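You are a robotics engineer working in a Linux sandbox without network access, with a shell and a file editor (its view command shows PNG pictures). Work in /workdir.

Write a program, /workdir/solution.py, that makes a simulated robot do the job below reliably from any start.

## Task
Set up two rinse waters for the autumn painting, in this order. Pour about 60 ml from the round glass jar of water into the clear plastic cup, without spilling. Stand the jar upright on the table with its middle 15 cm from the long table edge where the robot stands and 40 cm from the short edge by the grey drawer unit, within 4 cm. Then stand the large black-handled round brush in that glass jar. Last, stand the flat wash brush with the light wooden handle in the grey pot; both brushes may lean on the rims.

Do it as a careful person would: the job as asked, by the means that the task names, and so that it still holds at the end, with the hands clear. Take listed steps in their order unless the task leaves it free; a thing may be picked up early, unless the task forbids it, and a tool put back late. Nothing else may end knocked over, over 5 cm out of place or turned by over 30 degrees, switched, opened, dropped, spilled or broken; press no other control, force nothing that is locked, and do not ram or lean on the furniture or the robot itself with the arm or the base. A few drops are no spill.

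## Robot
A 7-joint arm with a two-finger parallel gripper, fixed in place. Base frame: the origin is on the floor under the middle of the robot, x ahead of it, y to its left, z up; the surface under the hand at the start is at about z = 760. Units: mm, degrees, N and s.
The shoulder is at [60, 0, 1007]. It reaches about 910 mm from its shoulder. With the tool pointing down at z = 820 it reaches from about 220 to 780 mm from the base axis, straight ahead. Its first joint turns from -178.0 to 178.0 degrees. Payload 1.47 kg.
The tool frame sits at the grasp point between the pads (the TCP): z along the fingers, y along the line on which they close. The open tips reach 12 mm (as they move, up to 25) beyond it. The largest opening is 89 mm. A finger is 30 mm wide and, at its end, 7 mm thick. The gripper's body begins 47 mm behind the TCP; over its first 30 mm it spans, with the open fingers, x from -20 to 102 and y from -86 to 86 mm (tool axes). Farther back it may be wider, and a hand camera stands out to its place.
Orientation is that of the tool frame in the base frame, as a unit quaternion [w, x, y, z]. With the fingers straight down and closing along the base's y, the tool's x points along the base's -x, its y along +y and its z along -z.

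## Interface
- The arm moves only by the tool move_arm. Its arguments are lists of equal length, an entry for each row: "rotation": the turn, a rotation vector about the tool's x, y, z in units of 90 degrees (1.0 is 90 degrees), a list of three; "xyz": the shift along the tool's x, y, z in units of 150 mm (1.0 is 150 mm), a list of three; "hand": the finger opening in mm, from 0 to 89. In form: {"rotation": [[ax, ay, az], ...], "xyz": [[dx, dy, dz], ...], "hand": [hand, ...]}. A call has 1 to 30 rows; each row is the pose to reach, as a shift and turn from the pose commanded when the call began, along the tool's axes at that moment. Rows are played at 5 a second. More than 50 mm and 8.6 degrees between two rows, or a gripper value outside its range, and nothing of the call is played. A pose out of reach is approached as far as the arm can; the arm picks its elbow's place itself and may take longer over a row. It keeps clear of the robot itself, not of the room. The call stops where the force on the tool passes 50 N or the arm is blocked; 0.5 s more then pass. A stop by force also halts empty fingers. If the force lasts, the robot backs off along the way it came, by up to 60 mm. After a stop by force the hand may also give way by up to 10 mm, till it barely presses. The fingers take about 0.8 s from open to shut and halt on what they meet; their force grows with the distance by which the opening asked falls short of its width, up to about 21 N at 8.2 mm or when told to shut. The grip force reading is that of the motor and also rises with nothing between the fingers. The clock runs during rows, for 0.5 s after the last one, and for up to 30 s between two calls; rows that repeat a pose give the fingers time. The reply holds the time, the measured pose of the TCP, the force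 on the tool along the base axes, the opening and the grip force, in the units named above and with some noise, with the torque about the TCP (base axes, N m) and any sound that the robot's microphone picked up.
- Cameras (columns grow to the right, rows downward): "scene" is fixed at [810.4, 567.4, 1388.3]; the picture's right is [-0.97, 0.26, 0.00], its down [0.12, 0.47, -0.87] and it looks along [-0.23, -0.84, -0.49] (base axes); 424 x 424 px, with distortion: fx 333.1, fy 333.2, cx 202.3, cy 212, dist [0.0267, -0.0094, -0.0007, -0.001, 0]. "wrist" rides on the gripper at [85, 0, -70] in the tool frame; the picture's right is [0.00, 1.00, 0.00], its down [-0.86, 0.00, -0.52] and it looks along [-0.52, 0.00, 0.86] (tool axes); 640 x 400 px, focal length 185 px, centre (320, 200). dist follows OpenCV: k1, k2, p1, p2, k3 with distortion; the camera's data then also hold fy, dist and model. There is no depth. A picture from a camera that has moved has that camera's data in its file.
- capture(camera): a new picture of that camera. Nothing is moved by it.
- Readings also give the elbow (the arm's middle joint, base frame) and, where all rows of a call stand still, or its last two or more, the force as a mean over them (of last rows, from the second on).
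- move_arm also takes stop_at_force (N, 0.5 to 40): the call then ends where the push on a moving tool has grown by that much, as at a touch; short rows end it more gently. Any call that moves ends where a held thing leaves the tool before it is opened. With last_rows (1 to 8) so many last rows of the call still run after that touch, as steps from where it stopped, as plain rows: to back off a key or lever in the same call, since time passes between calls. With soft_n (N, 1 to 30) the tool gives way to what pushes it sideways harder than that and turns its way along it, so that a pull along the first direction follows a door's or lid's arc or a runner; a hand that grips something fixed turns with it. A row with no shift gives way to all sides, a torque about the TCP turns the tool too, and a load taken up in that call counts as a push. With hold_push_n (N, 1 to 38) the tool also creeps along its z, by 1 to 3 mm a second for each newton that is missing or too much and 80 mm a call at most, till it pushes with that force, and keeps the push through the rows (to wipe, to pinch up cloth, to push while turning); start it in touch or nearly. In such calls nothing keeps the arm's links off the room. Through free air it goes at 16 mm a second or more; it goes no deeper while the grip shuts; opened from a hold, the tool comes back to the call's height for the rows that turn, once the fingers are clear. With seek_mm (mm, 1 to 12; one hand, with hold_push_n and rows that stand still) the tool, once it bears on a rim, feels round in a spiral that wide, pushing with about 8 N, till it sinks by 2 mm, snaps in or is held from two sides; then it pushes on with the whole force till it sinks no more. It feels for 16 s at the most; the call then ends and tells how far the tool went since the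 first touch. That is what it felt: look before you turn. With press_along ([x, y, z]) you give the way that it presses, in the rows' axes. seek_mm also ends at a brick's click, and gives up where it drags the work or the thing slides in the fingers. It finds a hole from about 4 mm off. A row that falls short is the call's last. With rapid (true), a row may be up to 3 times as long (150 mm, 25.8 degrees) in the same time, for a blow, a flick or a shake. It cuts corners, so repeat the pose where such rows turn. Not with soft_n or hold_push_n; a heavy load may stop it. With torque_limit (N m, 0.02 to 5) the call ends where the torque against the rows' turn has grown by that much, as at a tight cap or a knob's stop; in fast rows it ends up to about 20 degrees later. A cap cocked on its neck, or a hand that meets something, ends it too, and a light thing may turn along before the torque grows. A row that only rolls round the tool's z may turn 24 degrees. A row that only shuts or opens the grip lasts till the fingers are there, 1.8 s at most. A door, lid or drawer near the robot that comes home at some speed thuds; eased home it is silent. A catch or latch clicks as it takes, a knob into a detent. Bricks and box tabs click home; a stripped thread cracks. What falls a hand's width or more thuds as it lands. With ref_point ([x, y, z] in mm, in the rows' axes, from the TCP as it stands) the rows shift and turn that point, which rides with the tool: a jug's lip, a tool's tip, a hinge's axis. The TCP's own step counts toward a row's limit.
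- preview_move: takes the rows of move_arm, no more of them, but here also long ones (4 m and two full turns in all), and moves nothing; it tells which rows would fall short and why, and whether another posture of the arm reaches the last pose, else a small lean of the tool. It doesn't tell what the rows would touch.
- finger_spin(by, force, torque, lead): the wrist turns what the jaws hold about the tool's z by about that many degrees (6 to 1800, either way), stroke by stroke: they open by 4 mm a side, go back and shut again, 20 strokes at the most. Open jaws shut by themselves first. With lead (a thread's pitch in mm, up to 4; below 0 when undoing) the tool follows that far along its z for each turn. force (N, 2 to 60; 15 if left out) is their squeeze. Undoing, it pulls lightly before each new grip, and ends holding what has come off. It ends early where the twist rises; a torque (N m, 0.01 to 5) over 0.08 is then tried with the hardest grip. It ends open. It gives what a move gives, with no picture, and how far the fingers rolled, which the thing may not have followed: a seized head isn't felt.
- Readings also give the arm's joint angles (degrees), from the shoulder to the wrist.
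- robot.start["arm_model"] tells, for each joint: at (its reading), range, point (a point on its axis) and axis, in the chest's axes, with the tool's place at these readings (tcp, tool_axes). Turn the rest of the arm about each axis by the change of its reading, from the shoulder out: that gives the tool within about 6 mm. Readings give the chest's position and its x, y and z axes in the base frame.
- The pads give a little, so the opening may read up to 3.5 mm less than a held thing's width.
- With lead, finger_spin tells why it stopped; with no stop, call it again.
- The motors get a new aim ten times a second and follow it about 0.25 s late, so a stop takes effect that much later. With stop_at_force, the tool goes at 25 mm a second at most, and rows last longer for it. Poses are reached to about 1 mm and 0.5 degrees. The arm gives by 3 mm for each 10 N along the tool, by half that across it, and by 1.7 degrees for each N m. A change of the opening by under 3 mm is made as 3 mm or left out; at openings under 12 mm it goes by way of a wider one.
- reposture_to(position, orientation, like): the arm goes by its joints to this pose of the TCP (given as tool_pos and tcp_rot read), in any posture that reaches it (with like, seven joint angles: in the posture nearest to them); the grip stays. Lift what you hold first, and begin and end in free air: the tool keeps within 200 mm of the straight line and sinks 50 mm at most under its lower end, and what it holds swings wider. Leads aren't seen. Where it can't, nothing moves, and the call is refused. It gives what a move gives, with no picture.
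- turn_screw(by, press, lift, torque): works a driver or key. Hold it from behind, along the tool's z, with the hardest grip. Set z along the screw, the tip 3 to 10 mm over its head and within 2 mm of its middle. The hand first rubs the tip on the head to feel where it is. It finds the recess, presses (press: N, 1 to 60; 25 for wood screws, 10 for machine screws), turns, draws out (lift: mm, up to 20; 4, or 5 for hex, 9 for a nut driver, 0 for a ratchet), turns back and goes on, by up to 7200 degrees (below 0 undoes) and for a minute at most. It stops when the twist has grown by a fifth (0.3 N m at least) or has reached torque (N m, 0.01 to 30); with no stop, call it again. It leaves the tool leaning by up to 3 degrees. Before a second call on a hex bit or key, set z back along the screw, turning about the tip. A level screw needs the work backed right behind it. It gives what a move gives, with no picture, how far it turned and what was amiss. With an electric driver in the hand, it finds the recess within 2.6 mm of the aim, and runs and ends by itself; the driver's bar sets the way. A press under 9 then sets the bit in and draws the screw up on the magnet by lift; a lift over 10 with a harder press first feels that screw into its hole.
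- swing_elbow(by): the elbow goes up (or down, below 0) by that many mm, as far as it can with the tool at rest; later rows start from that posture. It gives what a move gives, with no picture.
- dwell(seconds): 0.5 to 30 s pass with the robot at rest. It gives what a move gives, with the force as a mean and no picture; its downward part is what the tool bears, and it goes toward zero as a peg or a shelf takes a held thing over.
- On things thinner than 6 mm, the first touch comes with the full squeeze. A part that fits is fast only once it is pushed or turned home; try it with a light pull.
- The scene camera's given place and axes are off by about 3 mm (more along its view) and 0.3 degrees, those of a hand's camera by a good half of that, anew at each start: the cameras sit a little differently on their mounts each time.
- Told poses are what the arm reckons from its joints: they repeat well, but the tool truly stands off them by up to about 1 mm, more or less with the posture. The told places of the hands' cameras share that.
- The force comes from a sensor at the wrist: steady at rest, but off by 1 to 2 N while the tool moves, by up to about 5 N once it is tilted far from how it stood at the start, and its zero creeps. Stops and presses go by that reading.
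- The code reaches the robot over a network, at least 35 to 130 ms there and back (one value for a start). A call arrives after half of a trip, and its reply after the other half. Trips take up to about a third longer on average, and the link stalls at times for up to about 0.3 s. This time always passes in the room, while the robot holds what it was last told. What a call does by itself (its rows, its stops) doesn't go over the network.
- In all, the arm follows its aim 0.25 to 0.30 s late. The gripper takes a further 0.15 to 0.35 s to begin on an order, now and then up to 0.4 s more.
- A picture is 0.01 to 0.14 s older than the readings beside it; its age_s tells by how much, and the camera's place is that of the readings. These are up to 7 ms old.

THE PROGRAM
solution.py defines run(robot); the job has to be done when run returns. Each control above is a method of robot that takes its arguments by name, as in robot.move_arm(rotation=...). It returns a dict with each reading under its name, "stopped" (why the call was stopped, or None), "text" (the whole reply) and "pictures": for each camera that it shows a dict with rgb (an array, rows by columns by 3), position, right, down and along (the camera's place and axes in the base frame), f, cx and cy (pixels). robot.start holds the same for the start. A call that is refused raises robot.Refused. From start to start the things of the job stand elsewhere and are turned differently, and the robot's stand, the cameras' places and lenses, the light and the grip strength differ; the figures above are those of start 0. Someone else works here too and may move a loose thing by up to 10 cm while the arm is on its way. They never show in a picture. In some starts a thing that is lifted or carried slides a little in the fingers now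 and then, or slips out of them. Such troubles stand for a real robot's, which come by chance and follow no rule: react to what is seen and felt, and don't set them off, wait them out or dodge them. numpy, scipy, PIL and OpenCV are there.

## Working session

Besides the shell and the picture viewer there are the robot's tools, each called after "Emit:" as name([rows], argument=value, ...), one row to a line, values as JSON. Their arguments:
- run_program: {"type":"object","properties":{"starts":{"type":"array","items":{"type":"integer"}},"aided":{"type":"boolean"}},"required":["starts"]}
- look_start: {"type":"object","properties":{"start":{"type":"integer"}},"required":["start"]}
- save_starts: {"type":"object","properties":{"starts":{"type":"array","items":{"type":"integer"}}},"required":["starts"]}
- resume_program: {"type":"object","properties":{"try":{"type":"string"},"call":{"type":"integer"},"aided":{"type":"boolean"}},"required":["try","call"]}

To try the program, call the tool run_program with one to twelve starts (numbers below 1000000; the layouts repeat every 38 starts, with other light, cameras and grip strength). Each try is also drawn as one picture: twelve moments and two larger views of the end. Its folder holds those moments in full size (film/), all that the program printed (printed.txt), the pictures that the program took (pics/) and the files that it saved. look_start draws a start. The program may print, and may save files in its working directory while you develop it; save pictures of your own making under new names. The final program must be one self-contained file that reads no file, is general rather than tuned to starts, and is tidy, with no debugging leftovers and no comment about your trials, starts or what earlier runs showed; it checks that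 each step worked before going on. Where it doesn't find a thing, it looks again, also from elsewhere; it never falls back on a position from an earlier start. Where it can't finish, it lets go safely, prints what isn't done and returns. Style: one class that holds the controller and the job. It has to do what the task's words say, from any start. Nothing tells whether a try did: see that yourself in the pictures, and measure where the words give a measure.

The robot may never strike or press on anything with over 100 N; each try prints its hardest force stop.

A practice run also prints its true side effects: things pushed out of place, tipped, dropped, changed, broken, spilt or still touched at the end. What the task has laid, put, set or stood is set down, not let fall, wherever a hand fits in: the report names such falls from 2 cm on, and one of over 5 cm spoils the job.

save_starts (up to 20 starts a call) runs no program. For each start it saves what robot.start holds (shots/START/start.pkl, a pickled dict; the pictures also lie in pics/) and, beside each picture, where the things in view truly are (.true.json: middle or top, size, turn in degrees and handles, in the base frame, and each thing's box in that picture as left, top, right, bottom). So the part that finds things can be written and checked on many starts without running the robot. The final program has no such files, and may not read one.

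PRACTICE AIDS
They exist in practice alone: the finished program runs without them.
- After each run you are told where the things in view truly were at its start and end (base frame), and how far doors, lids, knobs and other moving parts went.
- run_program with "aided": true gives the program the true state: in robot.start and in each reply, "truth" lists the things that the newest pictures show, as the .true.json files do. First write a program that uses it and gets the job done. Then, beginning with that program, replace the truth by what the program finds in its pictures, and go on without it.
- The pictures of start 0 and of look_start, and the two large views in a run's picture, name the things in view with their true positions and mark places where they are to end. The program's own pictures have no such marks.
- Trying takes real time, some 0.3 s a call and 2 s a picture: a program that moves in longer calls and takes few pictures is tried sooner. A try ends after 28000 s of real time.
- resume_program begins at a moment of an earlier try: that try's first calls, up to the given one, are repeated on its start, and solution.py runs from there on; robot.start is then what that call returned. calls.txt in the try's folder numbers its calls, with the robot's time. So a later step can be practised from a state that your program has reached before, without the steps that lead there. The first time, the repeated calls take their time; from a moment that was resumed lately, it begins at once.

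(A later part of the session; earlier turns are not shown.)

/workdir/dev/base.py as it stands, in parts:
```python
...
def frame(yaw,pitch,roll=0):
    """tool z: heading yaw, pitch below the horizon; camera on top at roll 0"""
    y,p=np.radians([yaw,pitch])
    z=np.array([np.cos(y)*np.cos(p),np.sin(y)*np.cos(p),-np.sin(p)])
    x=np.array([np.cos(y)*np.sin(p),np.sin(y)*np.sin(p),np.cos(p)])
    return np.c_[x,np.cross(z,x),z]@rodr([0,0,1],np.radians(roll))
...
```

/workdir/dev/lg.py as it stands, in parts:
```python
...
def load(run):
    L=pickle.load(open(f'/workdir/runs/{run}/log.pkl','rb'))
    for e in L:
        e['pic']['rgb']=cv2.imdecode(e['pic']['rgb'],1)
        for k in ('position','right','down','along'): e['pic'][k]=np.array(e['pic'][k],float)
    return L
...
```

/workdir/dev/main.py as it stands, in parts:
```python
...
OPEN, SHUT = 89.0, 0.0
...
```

```bash
cd /workdir/dev; cat aided.py; cat lg.py; cat kin.py; cat ortho.py; cat fake.py; cat allfake.sh summ.sh
```

```text
import numpy as np, pickle, os, sys, time
import main
from main import *
np.set_printoptions(precision=1,suppress=True,linewidth=170)
NAMES={'jar':'glass water jar','cup':'clear plastic cup','pot':'grey brush pot','round brush':'large round brush','flat brush':'flat wash brush'}
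class Spy:
    def __init__(s,robot):
        s._r=robot; s.start=robot.start; s.Refused=robot.Refused; s.truth={}; s.log=[]; s.eat(robot.start); s.owner=None; s.n=0
    def eat(s,r):
        for t in r.get('truth') or []: s.truth[t['name']]=t
    def __getattr__(s,name):
        def f(**kw):
            r=getattr(s._r,name)(**kw); s.eat(r); s.n+=1
            o=s.owner
            if name=='capture':
                fr=sys._getframe(1); tag=[]
                while fr and len(tag)<5:
                    tag.append(fr.f_code.co_name); fr=fr.f_back
                pic=r['pictures'].get(kw['camera'])
                if pic: s.log.append(dict(n=s.n,cam=kw['camera'],tag=tag,pic=pic,tool=o.tool.copy(),gap=o.gap,hand=o.hand,reply={k:v for k,v in o.reply.items() if k not in('pictures','truth')},truth={k:dict(s.truth[v]) for k,v in NAMES.items() if v in s.truth},all=dict(s.truth),fresh=[t['name'] for t in r.get('truth') or []],table=s.truth.get('painting table front')))
            elif r.get('stopped') and 'as much as was asked' not in r['stopped']: print('  !! call',s.n,r['stopped'])
            if r.get('sound'): print('  sound',s.n,r['sound'])
            return r
        return f
class Aided(RinseWaters):
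    verbose=True
    def planned(s,*a):
        if s.verbose: print('  [%d t=%.0f]'%(s.robot.n,s.reply['t']),*[round(x,1) if isinstance(x,float) else x for x in a])
    def find_corner(s,pics):
        T=s.robot.truth['painting table front']['top']; s.corner=pose((T[0]-135,T[1]-885,0))
    def find(s,name,pics,near=None): return np.array(s.robot.truth[NAMES[name]]['centre'][:2])
    def find_brush(s,name,pics,near=None):
        t=s.robot.truth[NAMES[name]]; c=np.array(t['centre'][:2]); d=level(t['yaw'])[:2]*t['size'][0]/2
        return np.array([c+d,c-d])
class Dump(Aided):
    """pour, park, look at the cup from several sides, then empty the cup on the table"""
    def run(s):
        s.survey(); held=s.attempt(s.take_jar); s.pour(held); s.park_jar(held); s.dump()
    def dump(s):
        xy=s.find('cup',0); s.place['cup']=xy
        routes=[]
        for yaw in SIDES:
            g=pointing(at(xy,TABLE+72)-4*level(yaw),yaw,25); up=shifted(g,60*UP)
            routes.append([shifted(backed(g,150),160*UP),shifted(backed(g,110),40*UP),backed(g,60),g,up,up@pose(tilt=-60),shifted(up@pose(tilt=-115),40*UP)])
        s.rise(); r=routes[s.prepare(routes,0,OPEN,skip=['cup'])]; s.look()
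        for k in (1,2,3): s.move(r[k],step=25); s.look()
        s.grip(SHUT); s.move(*r[4:],step=25); s.note(s.robot.dwell(seconds=2))
def run(robot,cls=Aided):
    spy=Spy(robot); job=cls(spy); spy.owner=job
    try: job.run()
    finally:
        if spy.log:
            import cv2
            for e in spy.log: e['pic']=dict(e['pic'],rgb=cv2.imencode('.png',e['pic']['rgb'])[1])
            pickle.dump(spy.log,open('log.pkl','wb'))
    return job
import pickle,sys,cv2,numpy as np
np.set_printoptions(precision=1,suppress=True,linewidth=170)
def load(run):
    L=pickle.load(open(f'/workdir/runs/{run}/log.pkl','rb'))
    for e in L:
        e['pic']['rgb']=cv2.imdecode(e['pic']['rgb'],1)
        for k in ('position','right','down','along'): e['pic'][k]=np.array(e['pic'][k],float)
    return L
def sheet(L,idx,cols=3,scale=1,out='/workdir/m.png'):
    ims=[]
    for i in idx:
        im=np.zeros((400,640,3),np.uint8); r=L[i]['pic']['rgb'][:400,:,::-1]; im[:,:r.shape[1]]=r
        im=cv2.resize(im,None,fx=scale,fy=scale,interpolation=cv2.INTER_CUBIC if scale>1 else cv2.INTER_AREA); cv2.putText(im,f"{i} n{L[i]['n']} {L[i]['tag'][1]}",(4,14),0,.5,(0,0,255)); ims.append(im)
    while len(ims)%cols: ims.append(ims[0]*0)
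    cv2.imwrite(out,np.vstack([np.hstack(ims[i:i+cols]) for i in range(0,len(ims),cols)]))
if __name__=='__main__':
    L=load(sys.argv[1])
    if len(sys.argv)>2: sheet(L,[int(a) for a in sys.argv[4:]],int(sys.argv[2]),float(sys.argv[3]))
    else:
        prev={}
        for i,e in enumerate(L):
            ch=[]
            for k,t in e['truth'].items():
                v=(tuple(t['centre']),t.get('yaw'),t.get('tilt'))
                if prev.get(k)!=v: ch.append(f"{k} {np.array(v[0])} y{v[1]:.0f} t{v[2]}")
                prev[k]=v
            print(i,e['n'],'t%.0f'%e['reply']['t'],e['tag'][1],e['tool'][:3,3].round(),'gap',e['gap'],'|','; '.join(ch))
import numpy as np, pickle, json, cv2
from scipy.spatial.transform import Rotation as Rot
def unit(v): v=np.asarray(v,float); return v/np.linalg.norm(v)
def rodr(axis,a):
    return cv2.Rodrigues(np.asarray(axis,float)*a)[0]
class Arm:
    def __init__(s,start):
        m=start['arm_model']; s.at=np.array(m['at']); s.axis=np.array([unit(a) for a in m['axis']]); 
        c=np.array(start['chest position']); s.pt=np.array(m['point'])+c; s.tcp=np.array(m['tcp'])+c
        s.R=np.array(m['tool_axes']).T; s.rng=np.array(m['range'])
    def fk(s,q,full=False):
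        R=np.eye(3); t=np.zeros(3); ax=[];pt=[]
        for i in range(7):
            a=R@s.axis[i]; p=R@s.pt[i]+t; ax.append(a); pt.append(p)
            Q=rodr(a,np.radians(q[i]-s.at[i])); R=Q@R; t=Q@(t-p)+p
        if full: return R@s.tcp+t,R@s.R,np.array(ax),np.array(pt)
        return R@s.tcp+t,R@s.R
    def ik(s,p,R,q0,n=100,margin=3):
        q=np.array(q0,float)
        for _ in range(n):
            P,Q,ax,pt=s.fk(q,True)
            e=np.r_[p-P,200*Rot.from_matrix(R@Q.T).as_rotvec()]
            if np.linalg.norm(e)<0.05: break
            J=np.vstack([np.cross(ax,P-pt).T,200*ax.T])
            dq=np.degrees(J.T@np.linalg.solve(J@J.T+100*np.eye(6),e))
            dq*=min(1,15/np.abs(dq).max())
            q=np.clip(q+dq,s.rng[:,0]+margin,s.rng[:,1]-margin)
        return q,np.linalg.norm(e)
def project(pic,P):
    P=np.asarray(P,float); d=P-pic['position']
    z=d@pic['along']; x=d@pic['right']/z; y=d@pic['down']/z
    if 'dist' in pic:
        k1,k2,p1,p2,k3=pic['dist']; r2=x*x+y*y; k=1+k1*r2+k2*r2**2+k3*r2**3
        x,y=x*k+2*p1*x*y+p2*(r2+2*x*x),y*k+p1*(r2+2*y*y)+2*p2*x*y
    return np.stack([pic['cx']+pic['f']*x,pic['cy']+pic.get('fy',pic['f'])*y],-1)
def onplane(pic,uv,z):
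    uv=np.asarray(uv,float)
    d=pic['along']+np.multiply.outer((uv[...,0]-pic['cx'])/pic['f'],pic['right'])+np.multiply.outer((uv[...,1]-pic['cy'])/pic['f'],pic['down'])
    return pic['position']+d*((z-pic['position'][2])/d[...,2])[...,None]
def load(s): return pickle.load(open(f'/workdir/shots/{s}/start.pkl','rb'))
def truth(s):
    th={}
    for c in ('scene','wrist'):
        for t in json.load(open(f'/workdir/shots/{s}/pics/000_{c}.true.json'))['things']: th[t['name']]=t
    return th
def loadpic(f):
    d=json.load(open(f.replace('.png','.json'))); d={k:(np.array(v) if isinstance(v,list) else v) for k,v in d.items()}
    d['rgb']=cv2.imread(f)[...,::-1].copy(); return d
def virtual(pic,target,half,n=500,up=(0,0,1)):
    """perspective view from the camera centre on a vertical plane through target; returns image; axes in mm"""
    t=np.array(target,float); d=t-pic['position']; d[2]=0; d=unit(d); r=np.cross(d,[0,0,1])
    g=(np.arange(n)+.5-n/2)*2*half/n
    P=t+g[None,:,None]*r-g[:,None,None]*np.array([0,0,1.])
    uv=project(pic,P).astype(np.float32)-.5
    return cv2.remap(pic['rgb'],uv[...,0],uv[...,1],cv2.INTER_CUBIC)
from base import *
import sys
def ortho(pic,z,x0,x1,y0,y1,mm=1):
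    xs=np.arange(x1,x0,-mm); ys=np.arange(y1,y0,-mm)
    P=np.stack(np.broadcast_arrays(xs[:,None],ys[None,:],z),-1).astype(float)
    uv=project(pic,P).astype(np.float32)-.5
    uv[(P-pic['position'])@pic['along']<=1]=-10
    return cv2.remap(pic['rgb'],uv[...,0],uv[...,1],cv2.INTER_CUBIC)
def tri(obs):
    A=np.zeros((3,3));b=np.zeros(3)
    for pic,uv in obs:
        d=unit(onplane(pic,uv,0)-pic['position']); M=np.eye(3)-np.outer(d,d); A+=M; b+=M@pic['position']
    return np.linalg.solve(A,b)
if __name__=='__main__':
    L=lambda n: loadpic(f'../runs/004_start0/pics/{n}_wrist.png'); o=np.array([190,-810,0])
    print('counter corner',tri([(L('005'),(482,147)),(L('007'),(345,125)),(L('010'),(555,285))])-o)
    print('roll top',tri([(L('012'),(541,74)),(L('029'),(638,68))])-o, 'roll foot',onplane(L('010'),(385,75),760)-o)
    print('glass foot',onplane(L('010'),(435,85),760)-o)
    print('mast top',tri([(L('012'),(27,38)),(L('027'),(234,26)),(L('029'),(170,118))])-o)
    print('board corner',tri([(L('012'),(125,146)),(L('014'),(131,138)),(L('017'),(136,124)),(L('029'),(288,211))])-o)
    print('small jar',tri([(L('005'),(389,17)),(L('010'),(455,134)),(L('012'),(552,231))])-o)
    print('wall',onplane(L('010'),(200,54),760)-o)
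    ims=[ortho(L('032'),760,190,900,-860,200,1),ortho(L('005'),760,190,900,-860,200,1)]
    for im in ims:
        for u in range(0,711,100):
            for v in range(0,1001,100): cv2.circle(im,(1010-v,710-u),2,(255,0,0),-1)
    cv2.imwrite('../m.png',np.vstack(ims)[...,::-1])
import sys,time,traceback
from aided import *
import kin
class Fake:
    class Refused(Exception): pass
    def __init__(s,k,jitter=None):
        s.start=dict(kin.load(k)); s.tr=kin.truth(k)
        if jitter: jitter(s.tr)
        s.start['truth']=list(s.tr.values()); s.m=RinseWaters(s); s.q=np.array(s.start['joint angles']); s.gap=89; s.t=0; s.minroom=1e3
    def rep(s,stopped=None):
        T=s.m.links(s.q[None])[0][0]; x,y,z,w=Rotation.from_matrix(T[:3,:3]).as_quat()
        return {'t':s.t,'tool_pos':T[:3,3],'tcp_rot':[w,x,y,z],'joint angles':s.q,'finger_gap':s.gap,'stopped':stopped,'truth':list(s.tr.values()),'mean force':[0,0,0]}
    def move_arm(s,rotation,xyz,hand,stop_at_force=None):
        T0=s.m.links(s.q[None])[0][0]; prev=T0
        for r,p in zip(rotation,xyz):
            L=pose(np.array(p)*150); L[:3,:3]=Rotation.from_rotvec(np.array(r)*np.pi/2).as_matrix(); T=T0@L
            d,a=apart(prev,T); assert d<50 and a<8.6,(d,a)
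            for U in between(prev,T,[.5,1]): s.q=s.m.solve(s.q[None],U[None],3)[0][0]
            prev=T; s.t+=.2
        s.t+=.5
        if hand[-1]==0 and s.gap==89: s.gap=80
        elif hand[-1]==0 and s.gap<50: s.gap=9
        elif hand[-1]>0:
            if s.gap==80 and T[0,3]<500: s.tr['glass water jar']=dict(s.tr['glass water jar'],centre=list(T[:3,3]))
            s.gap=hand[-1]
        return s.rep('as much as was asked' if stop_at_force else None)
    def reposture_to(s,position,orientation,like): s.q=np.array(like); s.t+=4; return s.rep()
    def dwell(s,seconds): return s.rep()
    def capture(s,camera): return {'pictures':{camera:None}}
if __name__=='__main__':
    for k in map(int,sys.argv[1:]):
        t=time.time(); print('start',k); f=Fake(k)
        try: run(f,Dump if os.environ.get('DUMP') else Aided)
        except Exception as e: print('FAILED',repr(e)); traceback.print_exc(limit=-2) if not isinstance(e,Setback) else None
        print('   cpu %.1f sim %.0f'%(time.time()-t,f.t))
#!/bin/bash
export OMP_NUM_THREADS=1
python3 fake.py $(seq 0 2 37) > /tmp/fa.txt 2>&1 &
python3 fake.py $(seq 1 2 37) > /tmp/fb.txt 2>&1
wait
cat /tmp/fa.txt /tmp/fb.txt | awk -v L=$1 '/^start/{s=$2} /FAILED|setback|Error|File/{print s,$0} /prepare|carry/{if($4>L)print s,$0} /cpu/{c=c" "$2} END{print c}' | cut -c1-170
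```

```bash
cd /workdir/dev; sed -n 270,350p main.py; cat lay.py | head -30; ls ../runs/007_start21 ../runs/007_start21/pics | head -60
```

```text
        routes = np.array(routes)
        joints = np.broadcast_to(joints, (len(routes), 7))
        routes = np.concatenate([self.links(joints)[0][:, None], routes], 1)
        room, slack = np.full((2, len(routes)), 1e3)
        least_room = np.minimum(self.clearance(joints, opening, load, skip) - 2, 0)
        fault, travel = np.zeros((2, len(routes)))
        for leg in range(routes.shape[1] - 1):
            a, b = routes[:, leg], routes[:, leg + 1]
            size = np.linalg.norm((b - a)[:, :3] * [250, 250, 250, 1], axis=(1, 2)).max()
            count = int(np.clip(size / 55, 2, 14))
            for targets in np.moveaxis(between(a, b, np.arange(1, count + 1) / count), 1, 0):
                before = joints
                joints, missing = self.solve(joints, targets, 4)
                jump = np.abs(joints - before).max(1)
                travel += jump
                fault = np.maximum(fault, np.maximum(missing - 1.0, (jump - 40) / 5))
                slack = np.minimum(slack, np.minimum(joints - self.joint_range[:, 0],
                                                     self.joint_range[:, 1] - joints).min(1))
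                room = np.minimum(room, self.clearance(joints, opening, load, skip))
        elbow = self.links(joints)[2][:, 3, 2] - self.joint_point[1, 2]
        cost = (300 / (np.maximum(room, 0) + 4) + 30 * np.exp(-np.maximum(slack, 0) / 10) + travel / 60
                + (300 - elbow) / 80 + np.sum((joints[:, ::2] / 110) ** 2, 1) + fault - np.minimum(room, 0)
                + UNFIT * ((fault > 0) | (room < least_room) | (slack < 3)))
        self.report = np.c_[room, slack, fault, travel]
        return cost, joints

    def postures(self, targets, count=8):
        """Various postures that reach the targets: the targets' indices and the joint angles."""
        index = np.repeat(np.arange(len(targets)), count)
        wrist = targets[index, :3, 3] - 250 * targets[index, :3, 2] - self.joint_point[1]
        joints = self.random.uniform([-45, -10, -60, 60, -160, -50, -150], [45, 50, 60, 120, 160, 100, 150],
                                     (len(index), 7))
        joints[:, 0] += heading(wrist.T)
        joints, _ = self.solve(joints, targets[index], 25, 40.0)
        joints, missing = self.solve(joints, targets[index], 10)
        joints = wrapped(joints)
        good = (missing < 1) & np.all((joints > self.joint_range[:, 0]) & (joints < self.joint_range[:, 1]), 1)
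        return index[good], joints[good]

    def prepare(self, routes, extra, opening, sequel=lambda *_: 0.0, skip=(), load=()):
        """Picks a route and a posture that also suit the sequel, and goes to the route's first pose."""
        routes, count = np.array(routes), len(routes)
        entry, first = self.judge(routes[:, :1], self.joints, self.hand, load)
        index, others = self.postures(routes[:, 0])
        swing = [self.clearance(self.joints + part * (others - self.joints), self.hand, load)
                 for part in np.linspace(0, 1, 13)]
        entry = np.r_[entry, 6 + np.abs(others - self.joints).max(1) / 40
                      + 40 * np.exp(-np.maximum(np.min(swing, 0) - 20, -90) / 25)]
        index, first = np.r_[np.arange(count), index], np.r_[first, others]
        cost, last = self.judge(routes[index], first, opening, skip=skip)
        report = self.report
        cost += np.broadcast_to(extra, count)[index] + entry
        found = []
        for k in np.argsort(cost)[:12]:
            if cost[k] > UNFIT or (len(found) >= 3 and min(found)[0] < cost[k] + 30):
                break
            found.append((cost[k] + sequel(index[k], last[k]), k))
        for total, k in sorted(found):
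            if total < UNFIT:
                self.planned('prepare', total, 'extra', float(np.broadcast_to(extra, count)[index[k]]), 'entry', entry[k], k < count, report[k], last[k])
                try:
                    if k < count:
                        self.move(routes[k, 0])
                    else:
                        self.take_posture(routes[index[k], 0], first[k])
                    return index[k]
                except self.robot.Refused:
                    continue
        raise Setback("no clear way was found")

    def planned(self, *a):
        pass

    # ------------------------------------------------------------ looking

    def on_table(self, u, v):
        return (self.corner @ [u, v, 0, 1])[:2]

    def view(self, xy, distance, steep=80.0, yaw=0.0):
        """Brings the hand camera to look at a spot on the table, from near the given direction."""
        options = [(yaw + turn, steep - flatter, distance + farther, abs(turn) / 6 + flatter / 2 + farther / 6)
import kin,numpy as np
for s in range(38):
    t=kin.truth(s); T=t['painting table front']['top']; o=np.array([T[0]-135,T[1]-885])
    def g(n):
        if n not in t: return '    ?    '
        c=np.array(t[n]['centre'][:2])-o; return '%4.0f,%4.0f'%tuple(c)
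    j=np.array(t['glass water jar']['centre'][:2]) if 'glass water jar' in t else np.zeros(2)
    print(s,'corner %3.0f,%4.0f'%tuple(o),'jar',g('glass water jar'),'reach %3.0f'%np.hypot(j[0]-60,j[1]),'cup',g('clear plastic cup'),'pot',g('grey brush pot'),'round',g('large round brush'),'flat',g('flat wash brush'),'%4.0f'%t['flat wash brush']['yaw'] if 'flat wash brush' in t else '')
../runs/007_start21:
calls.txt
film
film.png
pics
printed.txt
solution.py

../runs/007_start21/pics:
000_scene.json
000_scene.png
000_wrist.json
000_wrist.png
004_wrist.json
004_wrist.png
009_wrist.json
009_wrist.png
013_wrist.json
013_wrist.png
017_wrist.json
017_wrist.png
022_wrist.json
022_wrist.png
025_wrist.json
025_wrist.png
026_scene.json
026_scene.png
```

```bash
cd /workdir; python3 dev/lg.py 009_start0; python3 dev/lg.py 010_start2 2 1 0 1 2 3 4 5
```

```text
0 2 t5 survey [ 400. -150. 1150.] gap 88.8 | jar [943.  16. 808.] y151 t0; cup [ 377. -277.  808.] y-123 t0; pot [ 328. -712.  820.] y7 t0; round brush [517. -75. 766.] y82 t0; flat brush [ 580. -650.  766.] y86 t0
1 4 t9 view [ 243. -606. 1078.] gap 88.8 | 
2 6 t12 view [ 234. -234. 1074.] gap 88.8 | 
3 8 t15 view [ 636. -244. 1064.] gap 88.8 | 
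4 11 t20 take_jar [ 776. -189. 1035.] gap 88.8 | 
5 13 t22 take_jar [842. -96. 897.] gap 88.8 | 
6 15 t24 take_jar [895.  -9. 867.] gap 88.8 | 
7 17 t26 take_jar [944.  15. 842.] gap 88.8 | 
8 20 t30 pour [943.  17. 874.] gap 78.8 | jar [943.  17. 842.] y151 t0
9 23 t39 pour [ 349. -306.  971.] gap 77.5 | jar [ 348. -306.  934.] y170 t1
10 25 t42 pour [ 349. -307.  928.] gap 77.5 | jar [ 330. -325.  903.] y161 t44
11 28 t46 pour [ 349. -306.  924.] gap 77.5 | jar [ 328. -326.  901.] y159 t49
12 30 t51 pour [ 348. -307.  928.] gap 77.5 | jar [ 329. -325.  903.] y161 t44
13 33 t55 pour [ 349. -306.  924.] gap 77.5 | jar [ 328. -326.  901.] y159 t48
14 36 t58 park_jar [ 348. -306.  956.] gap 77.5 | jar [ 348. -306.  919.] y170 t2
15 44 t69 park_jar [ 276. -422.  999.] gap 88.8 | jar [ 340. -405.  808.] y140 t0
16 47 t73 view [ 420. -187. 1028.] gap 88.8 | 
17 51 t78 take_brush [ 509. -134.  912.] gap 88.8 | 
18 53 t80 take_brush [ 509. -128.  818.] gap 21.5 | 
19 61 t90 view [ 421. -187. 1026.] gap 88.8 | 
20 65 t95 take_brush [ 509. -134.  913.] gap 88.8 | 
21 67 t96 take_brush [ 510. -127.  818.] gap 22.0 | 
22 72 t102 take_brush [ 510. -123.  788.] gap 10.5 | 
23 74 t104 stand_brush [ 510. -124. 1059.] gap 10.5 | round brush [ 517.  -76. 1037.] y82 t0
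24 76 t108 stand_brush [ 321. -422. 1088.] gap 10.5 | round brush [ 315. -429. 1037.] y45 t75
25 77 t108 attempt [ 321. -422. 1088.] gap 10.5 | 
26 79 t111 stand_brush [ 314. -430.  937.] gap 10.5 | round brush [ 315. -431.  884.] y45 t65
27 81 t112 stand_brush [ 319. -427.  927.] gap 10.5 | round brush [ 319. -427.  874.] y45 t65
28 84 t116 stand_brush [ 343. -401.  970.] gap 32.0 | round brush [ 314. -423.  866.] y38 t83
29 87 t121 view [ 422. -590. 1027.] gap 32.0 | 
30 91 t127 take_brush [ 547. -555.  912.] gap 88.8 | 
31 93 t129 take_brush [ 572. -583.  820.] gap 33.5 | flat brush [ 587. -700.  766.] y86 t0
32 98 t137 view [ 423. -590. 1028.] gap 88.8 | 
33 102 t143 take_brush [ 538. -588.  908.] gap 88.8 | 
34 104 t145 take_brush [ 568. -621.  818.] gap 34.5 | 
35 112 t158 view [ 422. -589. 1026.] gap 88.8 | flat brush [ 587. -700.  766.] y85 t0
36 116 t165 take_brush [ 538. -588.  909.] gap 88.8 | 
37 118 t167 take_brush [ 570. -620.  817.] gap 33.5 | 
38 126 t180 view [ 423. -590. 1028.] gap 88.8 | 
39 130 t186 take_brush [ 539. -588.  909.] gap 88.8 | 
40 132 t188 take_brush [ 569. -620.  818.] gap 34.0 | 
```

View /workdir/m.png

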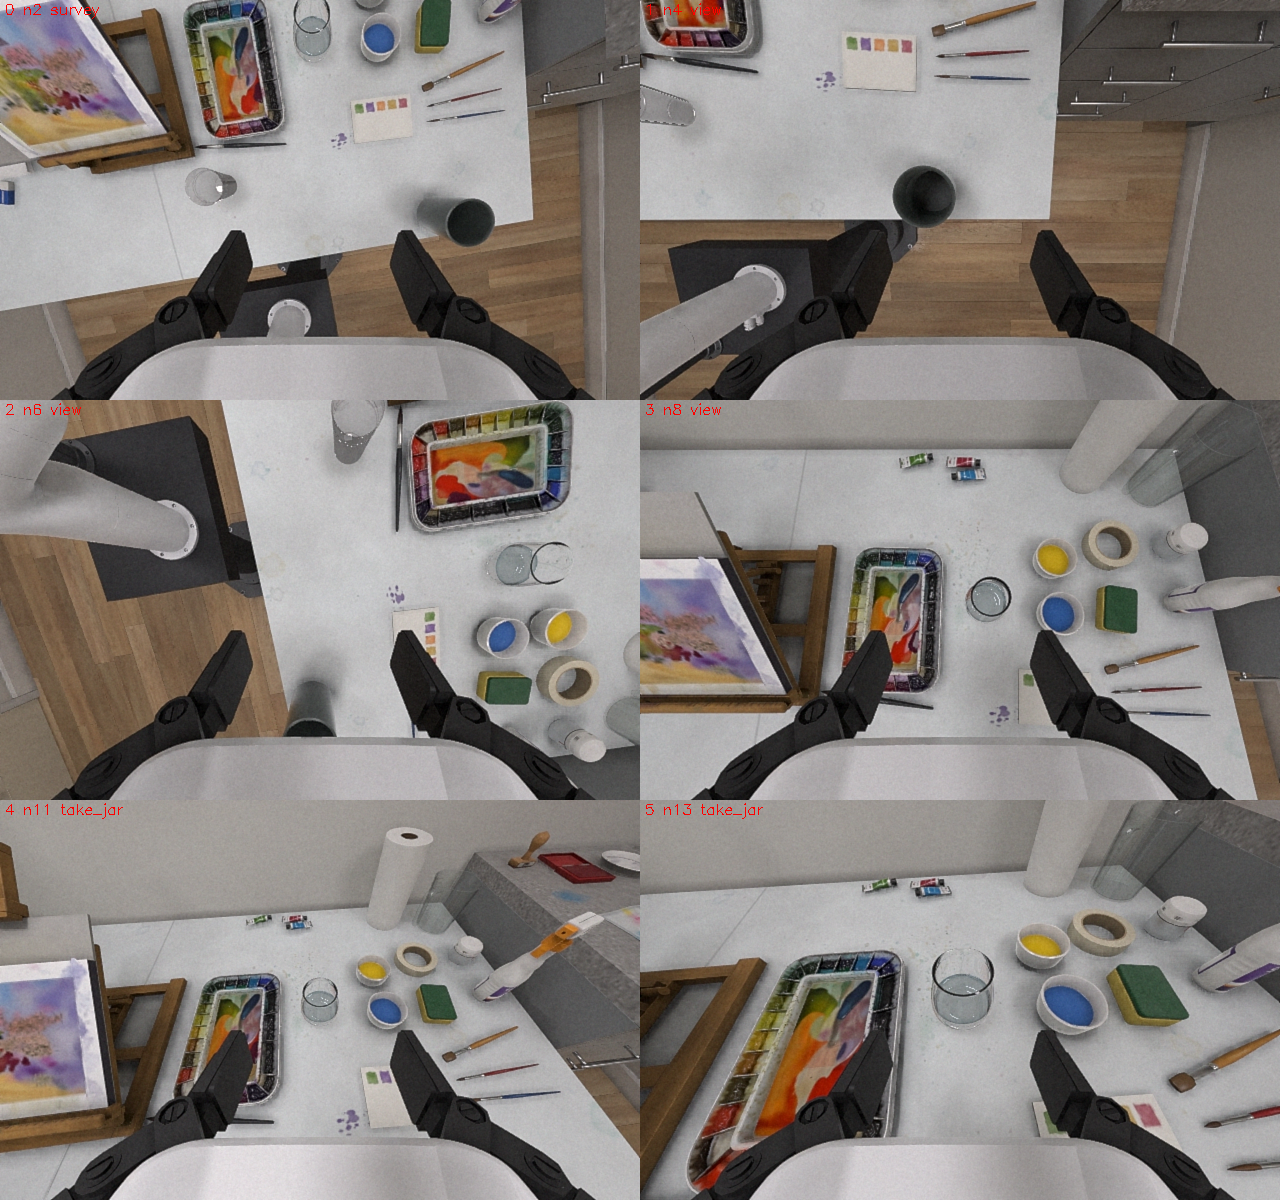

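```bash
cd /workdir/dev; cat > t.py <<'E'
import lg,kin,numpy as np
for s in range(0,40,4):
    p=kin.load(s)['pictures']['wrist']; print(s,{k:v for k,v in p.items() if k not in('rgb','position','right','down','along')})
for r in '2 0 30 34 10 21'.split():
    L=lg.load('010_start'+r); print(r,[(i,L[i]['reply'].get('mean force'),L[i]['reply']['wrist_torque']) for i in (12,14)])
E
python3 t.py; cd ..; python3 dev/lg.py 010_start0 2 1 6 7 8 9 10 14 15 16
```

```text
0 {'f': 185.4, 'cx': 320.0, 'cy': 200.0, 'age_s': 0.017}
4 {'f': 185.4, 'cx': 320.0, 'cy': 200.0, 'age_s': 0.026}
8 {'f': 185.4, 'cx': 320.0, 'cy': 200.0, 'age_s': 0.043}
12 {'f': 185.4, 'cx': 320.0, 'cy': 200.0, 'age_s': 0.028}
16 {'f': 185.4, 'cx': 320.0, 'cy': 200.0, 'age_s': 0.097}
20 {'f': 185.4, 'cx': 320.0, 'cy': 200.0, 'age_s': 0.026}
24 {'f': 185.4, 'cx': 320.0, 'cy': 200.0, 'age_s': 0.037}
28 {'f': 185.4, 'cx': 320.0, 'cy': 200.0, 'age_s': 0.049}
32 {'f': 185.4, 'cx': 320.0, 'cy': 200.0, 'age_s': 0.113}
36 {'f': 185.4, 'cx': 320.0, 'cy': 200.0, 'age_s': 0.106}
2 [(12, [0.06, -0.08, -3.3], [0.06, 0.02, 0.0]), (14, [0.02, -0.07, -2.71], [0.07, 0.02, -0.01])]
0 [(12, [0.37, -0.23, -3.58], [0.08, -0.02, 0.02]), (14, [0.31, -0.19, -2.77], [0.07, 0.02, 0.02])]
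30 [(12, [-0.14, -0.13, -2.89], [0.03, -0.04, 0.0]), (14, [0.02, 0.01, -2.09], [0.01, 0.02, 0.0])]
34 [(12, [0.19, -0.03, -3.19], [-0.03, 0.02, 0.0]), (14, [0.37, -0.19, -2.34], [0.02, 0.07, 0.0])]
10 [(12, [0.05, -0.02, -3.55], [0.05, 0.02, 0.0]), (14, [0.0, -0.14, -2.74], [0.06, -0.05, -0.02])]
21 [(12, [-0.24, -0.29, -3.34], [0.05, -0.02, -0.01]), (14, [-0.18, -0.43, -2.65], [0.07, -0.04, 0.0])]
```

View /workdir/m.png

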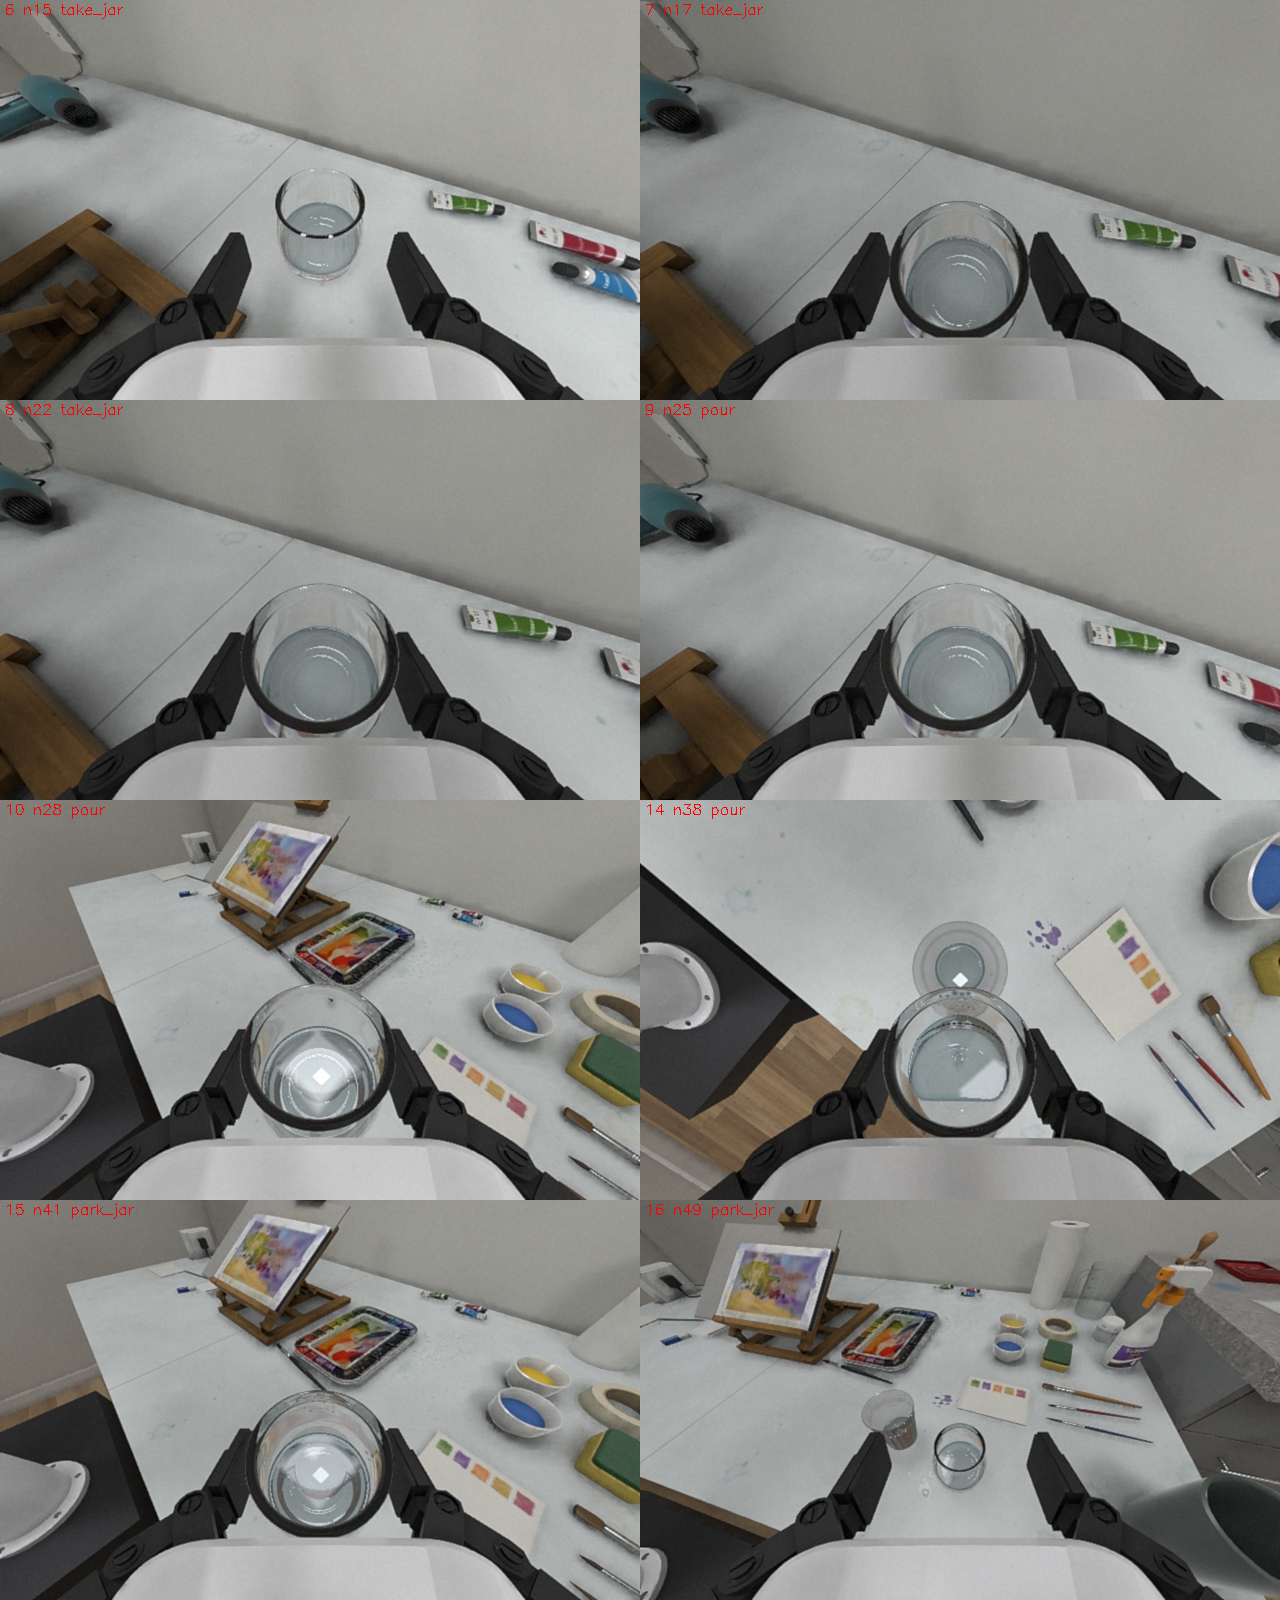

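```bash
cd /workdir/dev; cat > vis.py <<'E'
import cv2, numpy as np
from main import *

def project(picture, points):
    """Pixel places of points in the base frame."""
    rays = (points - picture["position"]) @ np.transpose([picture["right"], picture["down"], picture["along"]])
    return rays[..., :2] / np.maximum(rays[..., 2:], 1.0) * picture["f"] + (picture["cx"] - 0.5, picture["cy"] - 0.5)

def sample(image, pixels):
    """The image's values at the pixel places; zero outside."""
    flat = pixels.reshape(-1, 2).astype(np.float32)
    grid = np.resize(flat, (len(flat) // 1024 + 1, 1024, 2))
    values = cv2.remap(image, grid, None, cv2.INTER_LINEAR).reshape(-1, *image.shape[2:])
    return values[:len(flat)].reshape(pixels.shape[:-1] + image.shape[2:])

def develop(picture, tool, gap):
    """Adds what the searches need: the part not hidden by the hand, log colours and edge directions."""
    clear = np.ones(picture["rgb"].shape[:2], np.float32)
    tip = 25 - 11 * (gap / OPEN) ** 2
    parts = [[(x, y, z) for x in (-30, 33) for y in (-45, 45) for z in (-47, -58)]]
    for side in (-1, 1):
        parts.append([(x, side * (gap / 2 + y), tip - z) for x in (-16, 16) for y, z in ((-1, -1), (8, -1), (16, 20), (-1, 50), (16, 50))])
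        parts.append([(x, side * y, z) for x in (-16, 20) for y, z in ((gap / 2, tip - 40), (gap / 2 + 28, tip - 45), (gap / 3 + 62, -50), (25, -55))])
    for part in parts:
        corners = project(picture, np.array(part) @ tool[:3, :3].T + tool[:3, 3])
        cv2.fillConvexPoly(clear, cv2.convexHull(corners.round().astype(np.int32)), 0)
    colour = np.log(picture["rgb"].astype(np.float32) + 15)
    smooth = cv2.GaussianBlur(colour, (0, 0), 0.8)
    dy, dx = np.gradient(smooth, axis=(0, 1))
    power = (dx * dx + dy * dy).sum(2)
    edges = np.dstack([(dx * dx - dy * dy).sum(2), (2 * dx * dy).sum(2)])
    edges *= (clear / (power + NOISE * np.percentile(power, 30)))[..., None]
    return dict(picture, clear=clear, colour=colour, edges=edges.astype(np.float32))
NOISE=12
if __name__=='__main__':
    import lg,sys
    ims=[]
    for run,i in (('010_start2',0),('010_start0',9),('009_start1',21),('010_start0',14)):
        e=lg.load(run)[i]; p=develop(e['pic'],e['tool'],e['gap'])
        im=p['rgb'][...,::-1].copy(); im[p['clear']==0,2]=200
        E=p['edges']; h=np.dstack([(np.degrees(np.arctan2(E[...,1],E[...,0]))%360)/2,np.full(E.shape[:2],180),255*np.linalg.norm(E,axis=2)]).astype(np.uint8)
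        ims.append(np.hstack([im,cv2.cvtColor(h,cv2.COLOR_HSV2BGR)]))
    cv2.imwrite('../m.png',np.vstack(ims))
E
python3 vis.py
```

```text
(no output)
```

View /workdir/m.png

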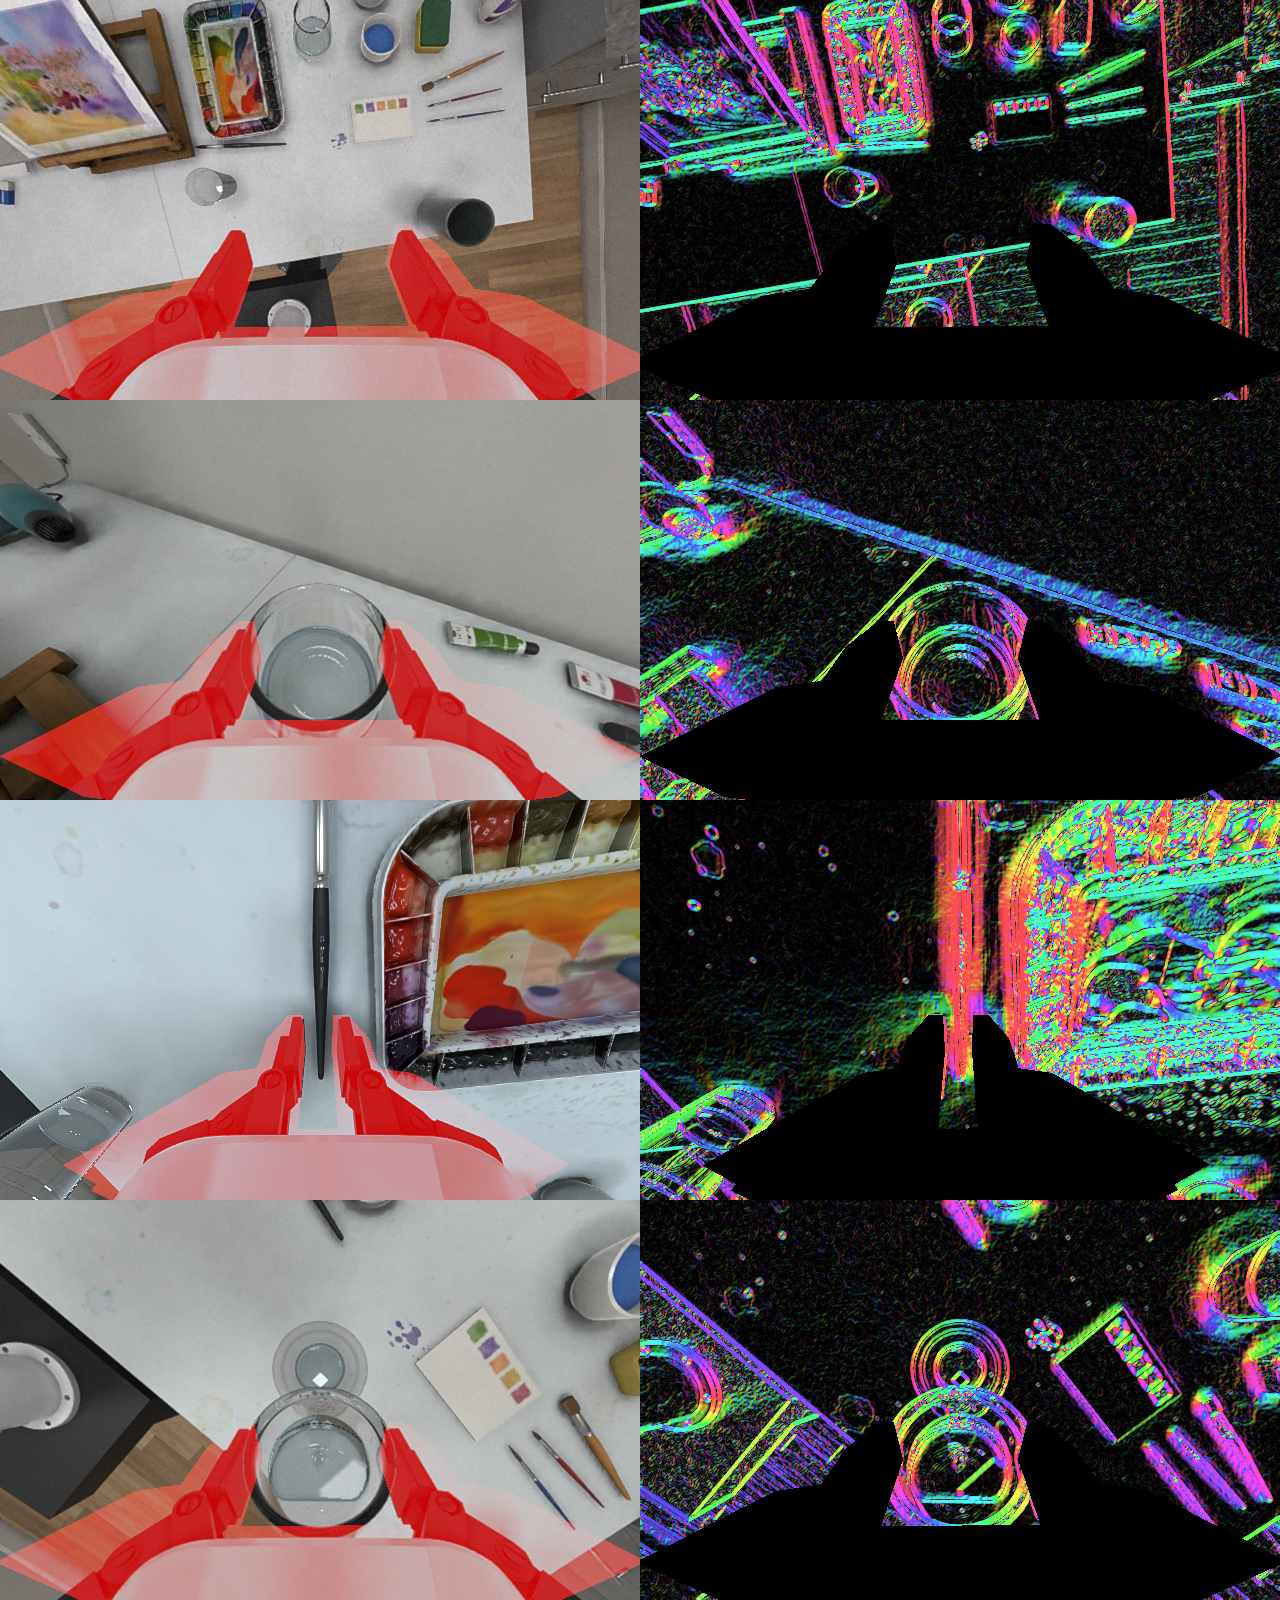

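```bash
cd /workdir/dev; python3 - <<'E'
s=open('vis.py').read()
a=s.index('def develop'); 
s=s[:a]+'''def develop(picture, tool, gap):
    """Adds what the searches need: the part not hidden by the hand, log colours and edge directions."""
    clear = np.ones(picture["rgb"].shape[:2], np.float32)
    tip = 25 - 11 * (gap / OPEN) ** 2
    parts = [[(x, y, z) for x in (-30, 26) for y in (-45, 45) for z in (-47, -75)]]
    for side in (-1, 1):
        parts.append([(x, side * (gap / 2 + y), tip - z) for x in (-16, 16)
                      for y, z in ((-1, -1), (8, -1), (16, 20), (-1, 50), (16, 50))])
        parts.append([(x, side * y, z) for x in (-12, 12) for y, z in (
            (gap / 2, tip - 40), (gap / 2 + 22, tip - 42), (gap / 3 + 58, -55), (40, -75))])
    for part in parts:
        corners = project(picture, np.array(part) @ tool[:3, :3].T + tool[:3, 3])
        cv2.fillConvexPoly(clear, cv2.convexHull(corners.round().astype(np.int32)), 0)
    colour = cv2.GaussianBlur(np.log(picture["rgb"].astype(np.float32) + 15), (0, 0), 0.7)
    dy, dx = np.gradient(colour, axis=(0, 1))
    power = (dx * dx + dy * dy).sum(2)
    scale = 0.6 * power + 1.2 * cv2.GaussianBlur(power, (0, 0), 2.0) + NOISE * np.percentile(power, 30)
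    edges = np.dstack([(dx * dx - dy * dy).sum(2), (2 * dx * dy).sum(2)]) * (clear / scale)[..., None]
    return dict(picture, clear=clear, colour=colour, edges=edges.astype(np.float32))
NOISE=12

def ring(radius, height, count=40):
    """Points on a level circle, and points a little further along it."""
    angle = np.linspace(0, 2 * np.pi, count, endpoint=False) + [[0], [0.01]]
    return np.stack(np.broadcast_arrays(radius * np.cos(angle), radius * np.sin(angle), height), -1)

def outline(picture, curve, blur=0.0):
    """How well the picture's edges follow a curve, at each of its points (curve: ..., 2, points, 3)."""
    edges = cv2.GaussianBlur(picture["edges"], (0, 0), blur) if blur else picture["edges"]
    pixels = project(picture, curve)
    dx, dy = np.moveaxis(pixels[..., 1, :, :] - pixels[..., 0, :, :], -1, 0)
    seen = sample(edges, pixels[..., 0, :, :])
    return (seen[..., 0] * (dy * dy - dx * dx) - 2 * seen[..., 1] * dx * dy) / (dx * dx + dy * dy + 1e-12)

def grid(*axes):
    return np.stack(np.meshgrid(*axes, indexing="ij"), -1).reshape(-1, len(axes))

def climb(score, start, step, rounds=4, reach=2):
    """Coarse to fine search for the best score."""
    best, step = np.array(start, float), np.array(step, float)
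    offsets = grid(*[np.arange(-reach, reach + 1)] * len(best))
    for _ in range(rounds):
        values = score(best + offsets * step)
        best, step = best + offsets[np.argmax(values)] * step, step / 2
    return best, values.max()
'''
open('vis.py','w').write(s)
E
cat > t.py <<'E'
from vis import *
import lg,time,sys
# radial/height profile of the outline score round the true axis: where do the rings lie?
name=sys.argv[1]
rs=np.arange(15,56,.5); hs=np.arange(-6,130,1.)
acc=np.zeros((len(hs),len(rs))); n=0
for run in ['010_start%s'%k for k in '2 0 30 34 10 21'.split()]+['009_start1','009_start7']:
    L=lg.load(run)
    for i in {'jar':(3,4,5,6),'cup':(0,1,2),'pot':(0,1,2)}[name]:
        e=L[i]; p=develop(e['pic'],e['tool'],e['gap']); c=np.array(e['truth'][name]['centre']); c[2]=760
        if sample(p['clear'],project(p,ring(50,90)[0]+c)).mean()<.9: continue
        C=np.array([[ring(r,h) for r in rs] for h in hs])+c
        acc+=outline(p,C).mean(-1); n+=1
acc/=n; print(n,acc.max())
im=cv2.applyColorMap(np.clip(acc[::-1]/.6*255,0,255).astype(np.uint8),cv2.COLORMAP_JET); im=cv2.resize(im,None,fx=5,fy=5,interpolation=0)
for r in range(15,56,5): cv2.putText(im,str(r),(int((r-15)*10),12),0,.4,(255,255,255))
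for h in range(0,130,10): cv2.putText(im,str(h),(0,int((129-h)*5+6)),0,.4,(255,255,255))
cv2.imwrite('/tmp/%s.png'%name,im)
from scipy import ndimage
mx=(acc==ndimage.maximum_filter(acc,7))&(acc>.2)
print([(rs[j],hs[i],round(acc[i,j],2)) for i,j in zip(*np.nonzero(mx))])
E
for n in jar cup pot; do python3 t.py $n | sed 's/np.float64//g'; done; python3 -c "
import cv2,numpy as np
cv2.imwrite('/workdir/m.png',np.hstack([cv2.imread('/tmp/%s.png'%n) for n in ('jar','cup','pot')]))"
```

```text
32 0.4330986683886704
[((42.0), (35.0), (0.43)), ((32.0), (91.0), (0.39)), ((35.0), (98.0), (0.43))]
17 0.466149567291782
[((29.5), (1.0), (0.33)), ((35.0), (34.0), (0.22)), ((36.0), (43.0), (0.21)), ((34.5), (69.0), (0.25)), ((41.0), (69.0), (0.28)), ((36.5), (75.0), (0.27)), ((40.5), (93.0), (0.47))]
17 0.5556232296768616
[((46.5), (-2.0), (0.32)), ((43.5), (14.0), (0.25)), ((43.5), (21.0), (0.25)), ((43.5), (29.0), (0.26)), ((42.5), (34.0), (0.26)), ((42.5), (39.0), (0.26)), ((50.0), (52.0), (0.23)), ((40.5), (57.0), (0.24)), ((50.0), (60.0), (0.23)), ((50.0), (71.0), (0.24)), ((49.0), (119.0), (0.56))]
```

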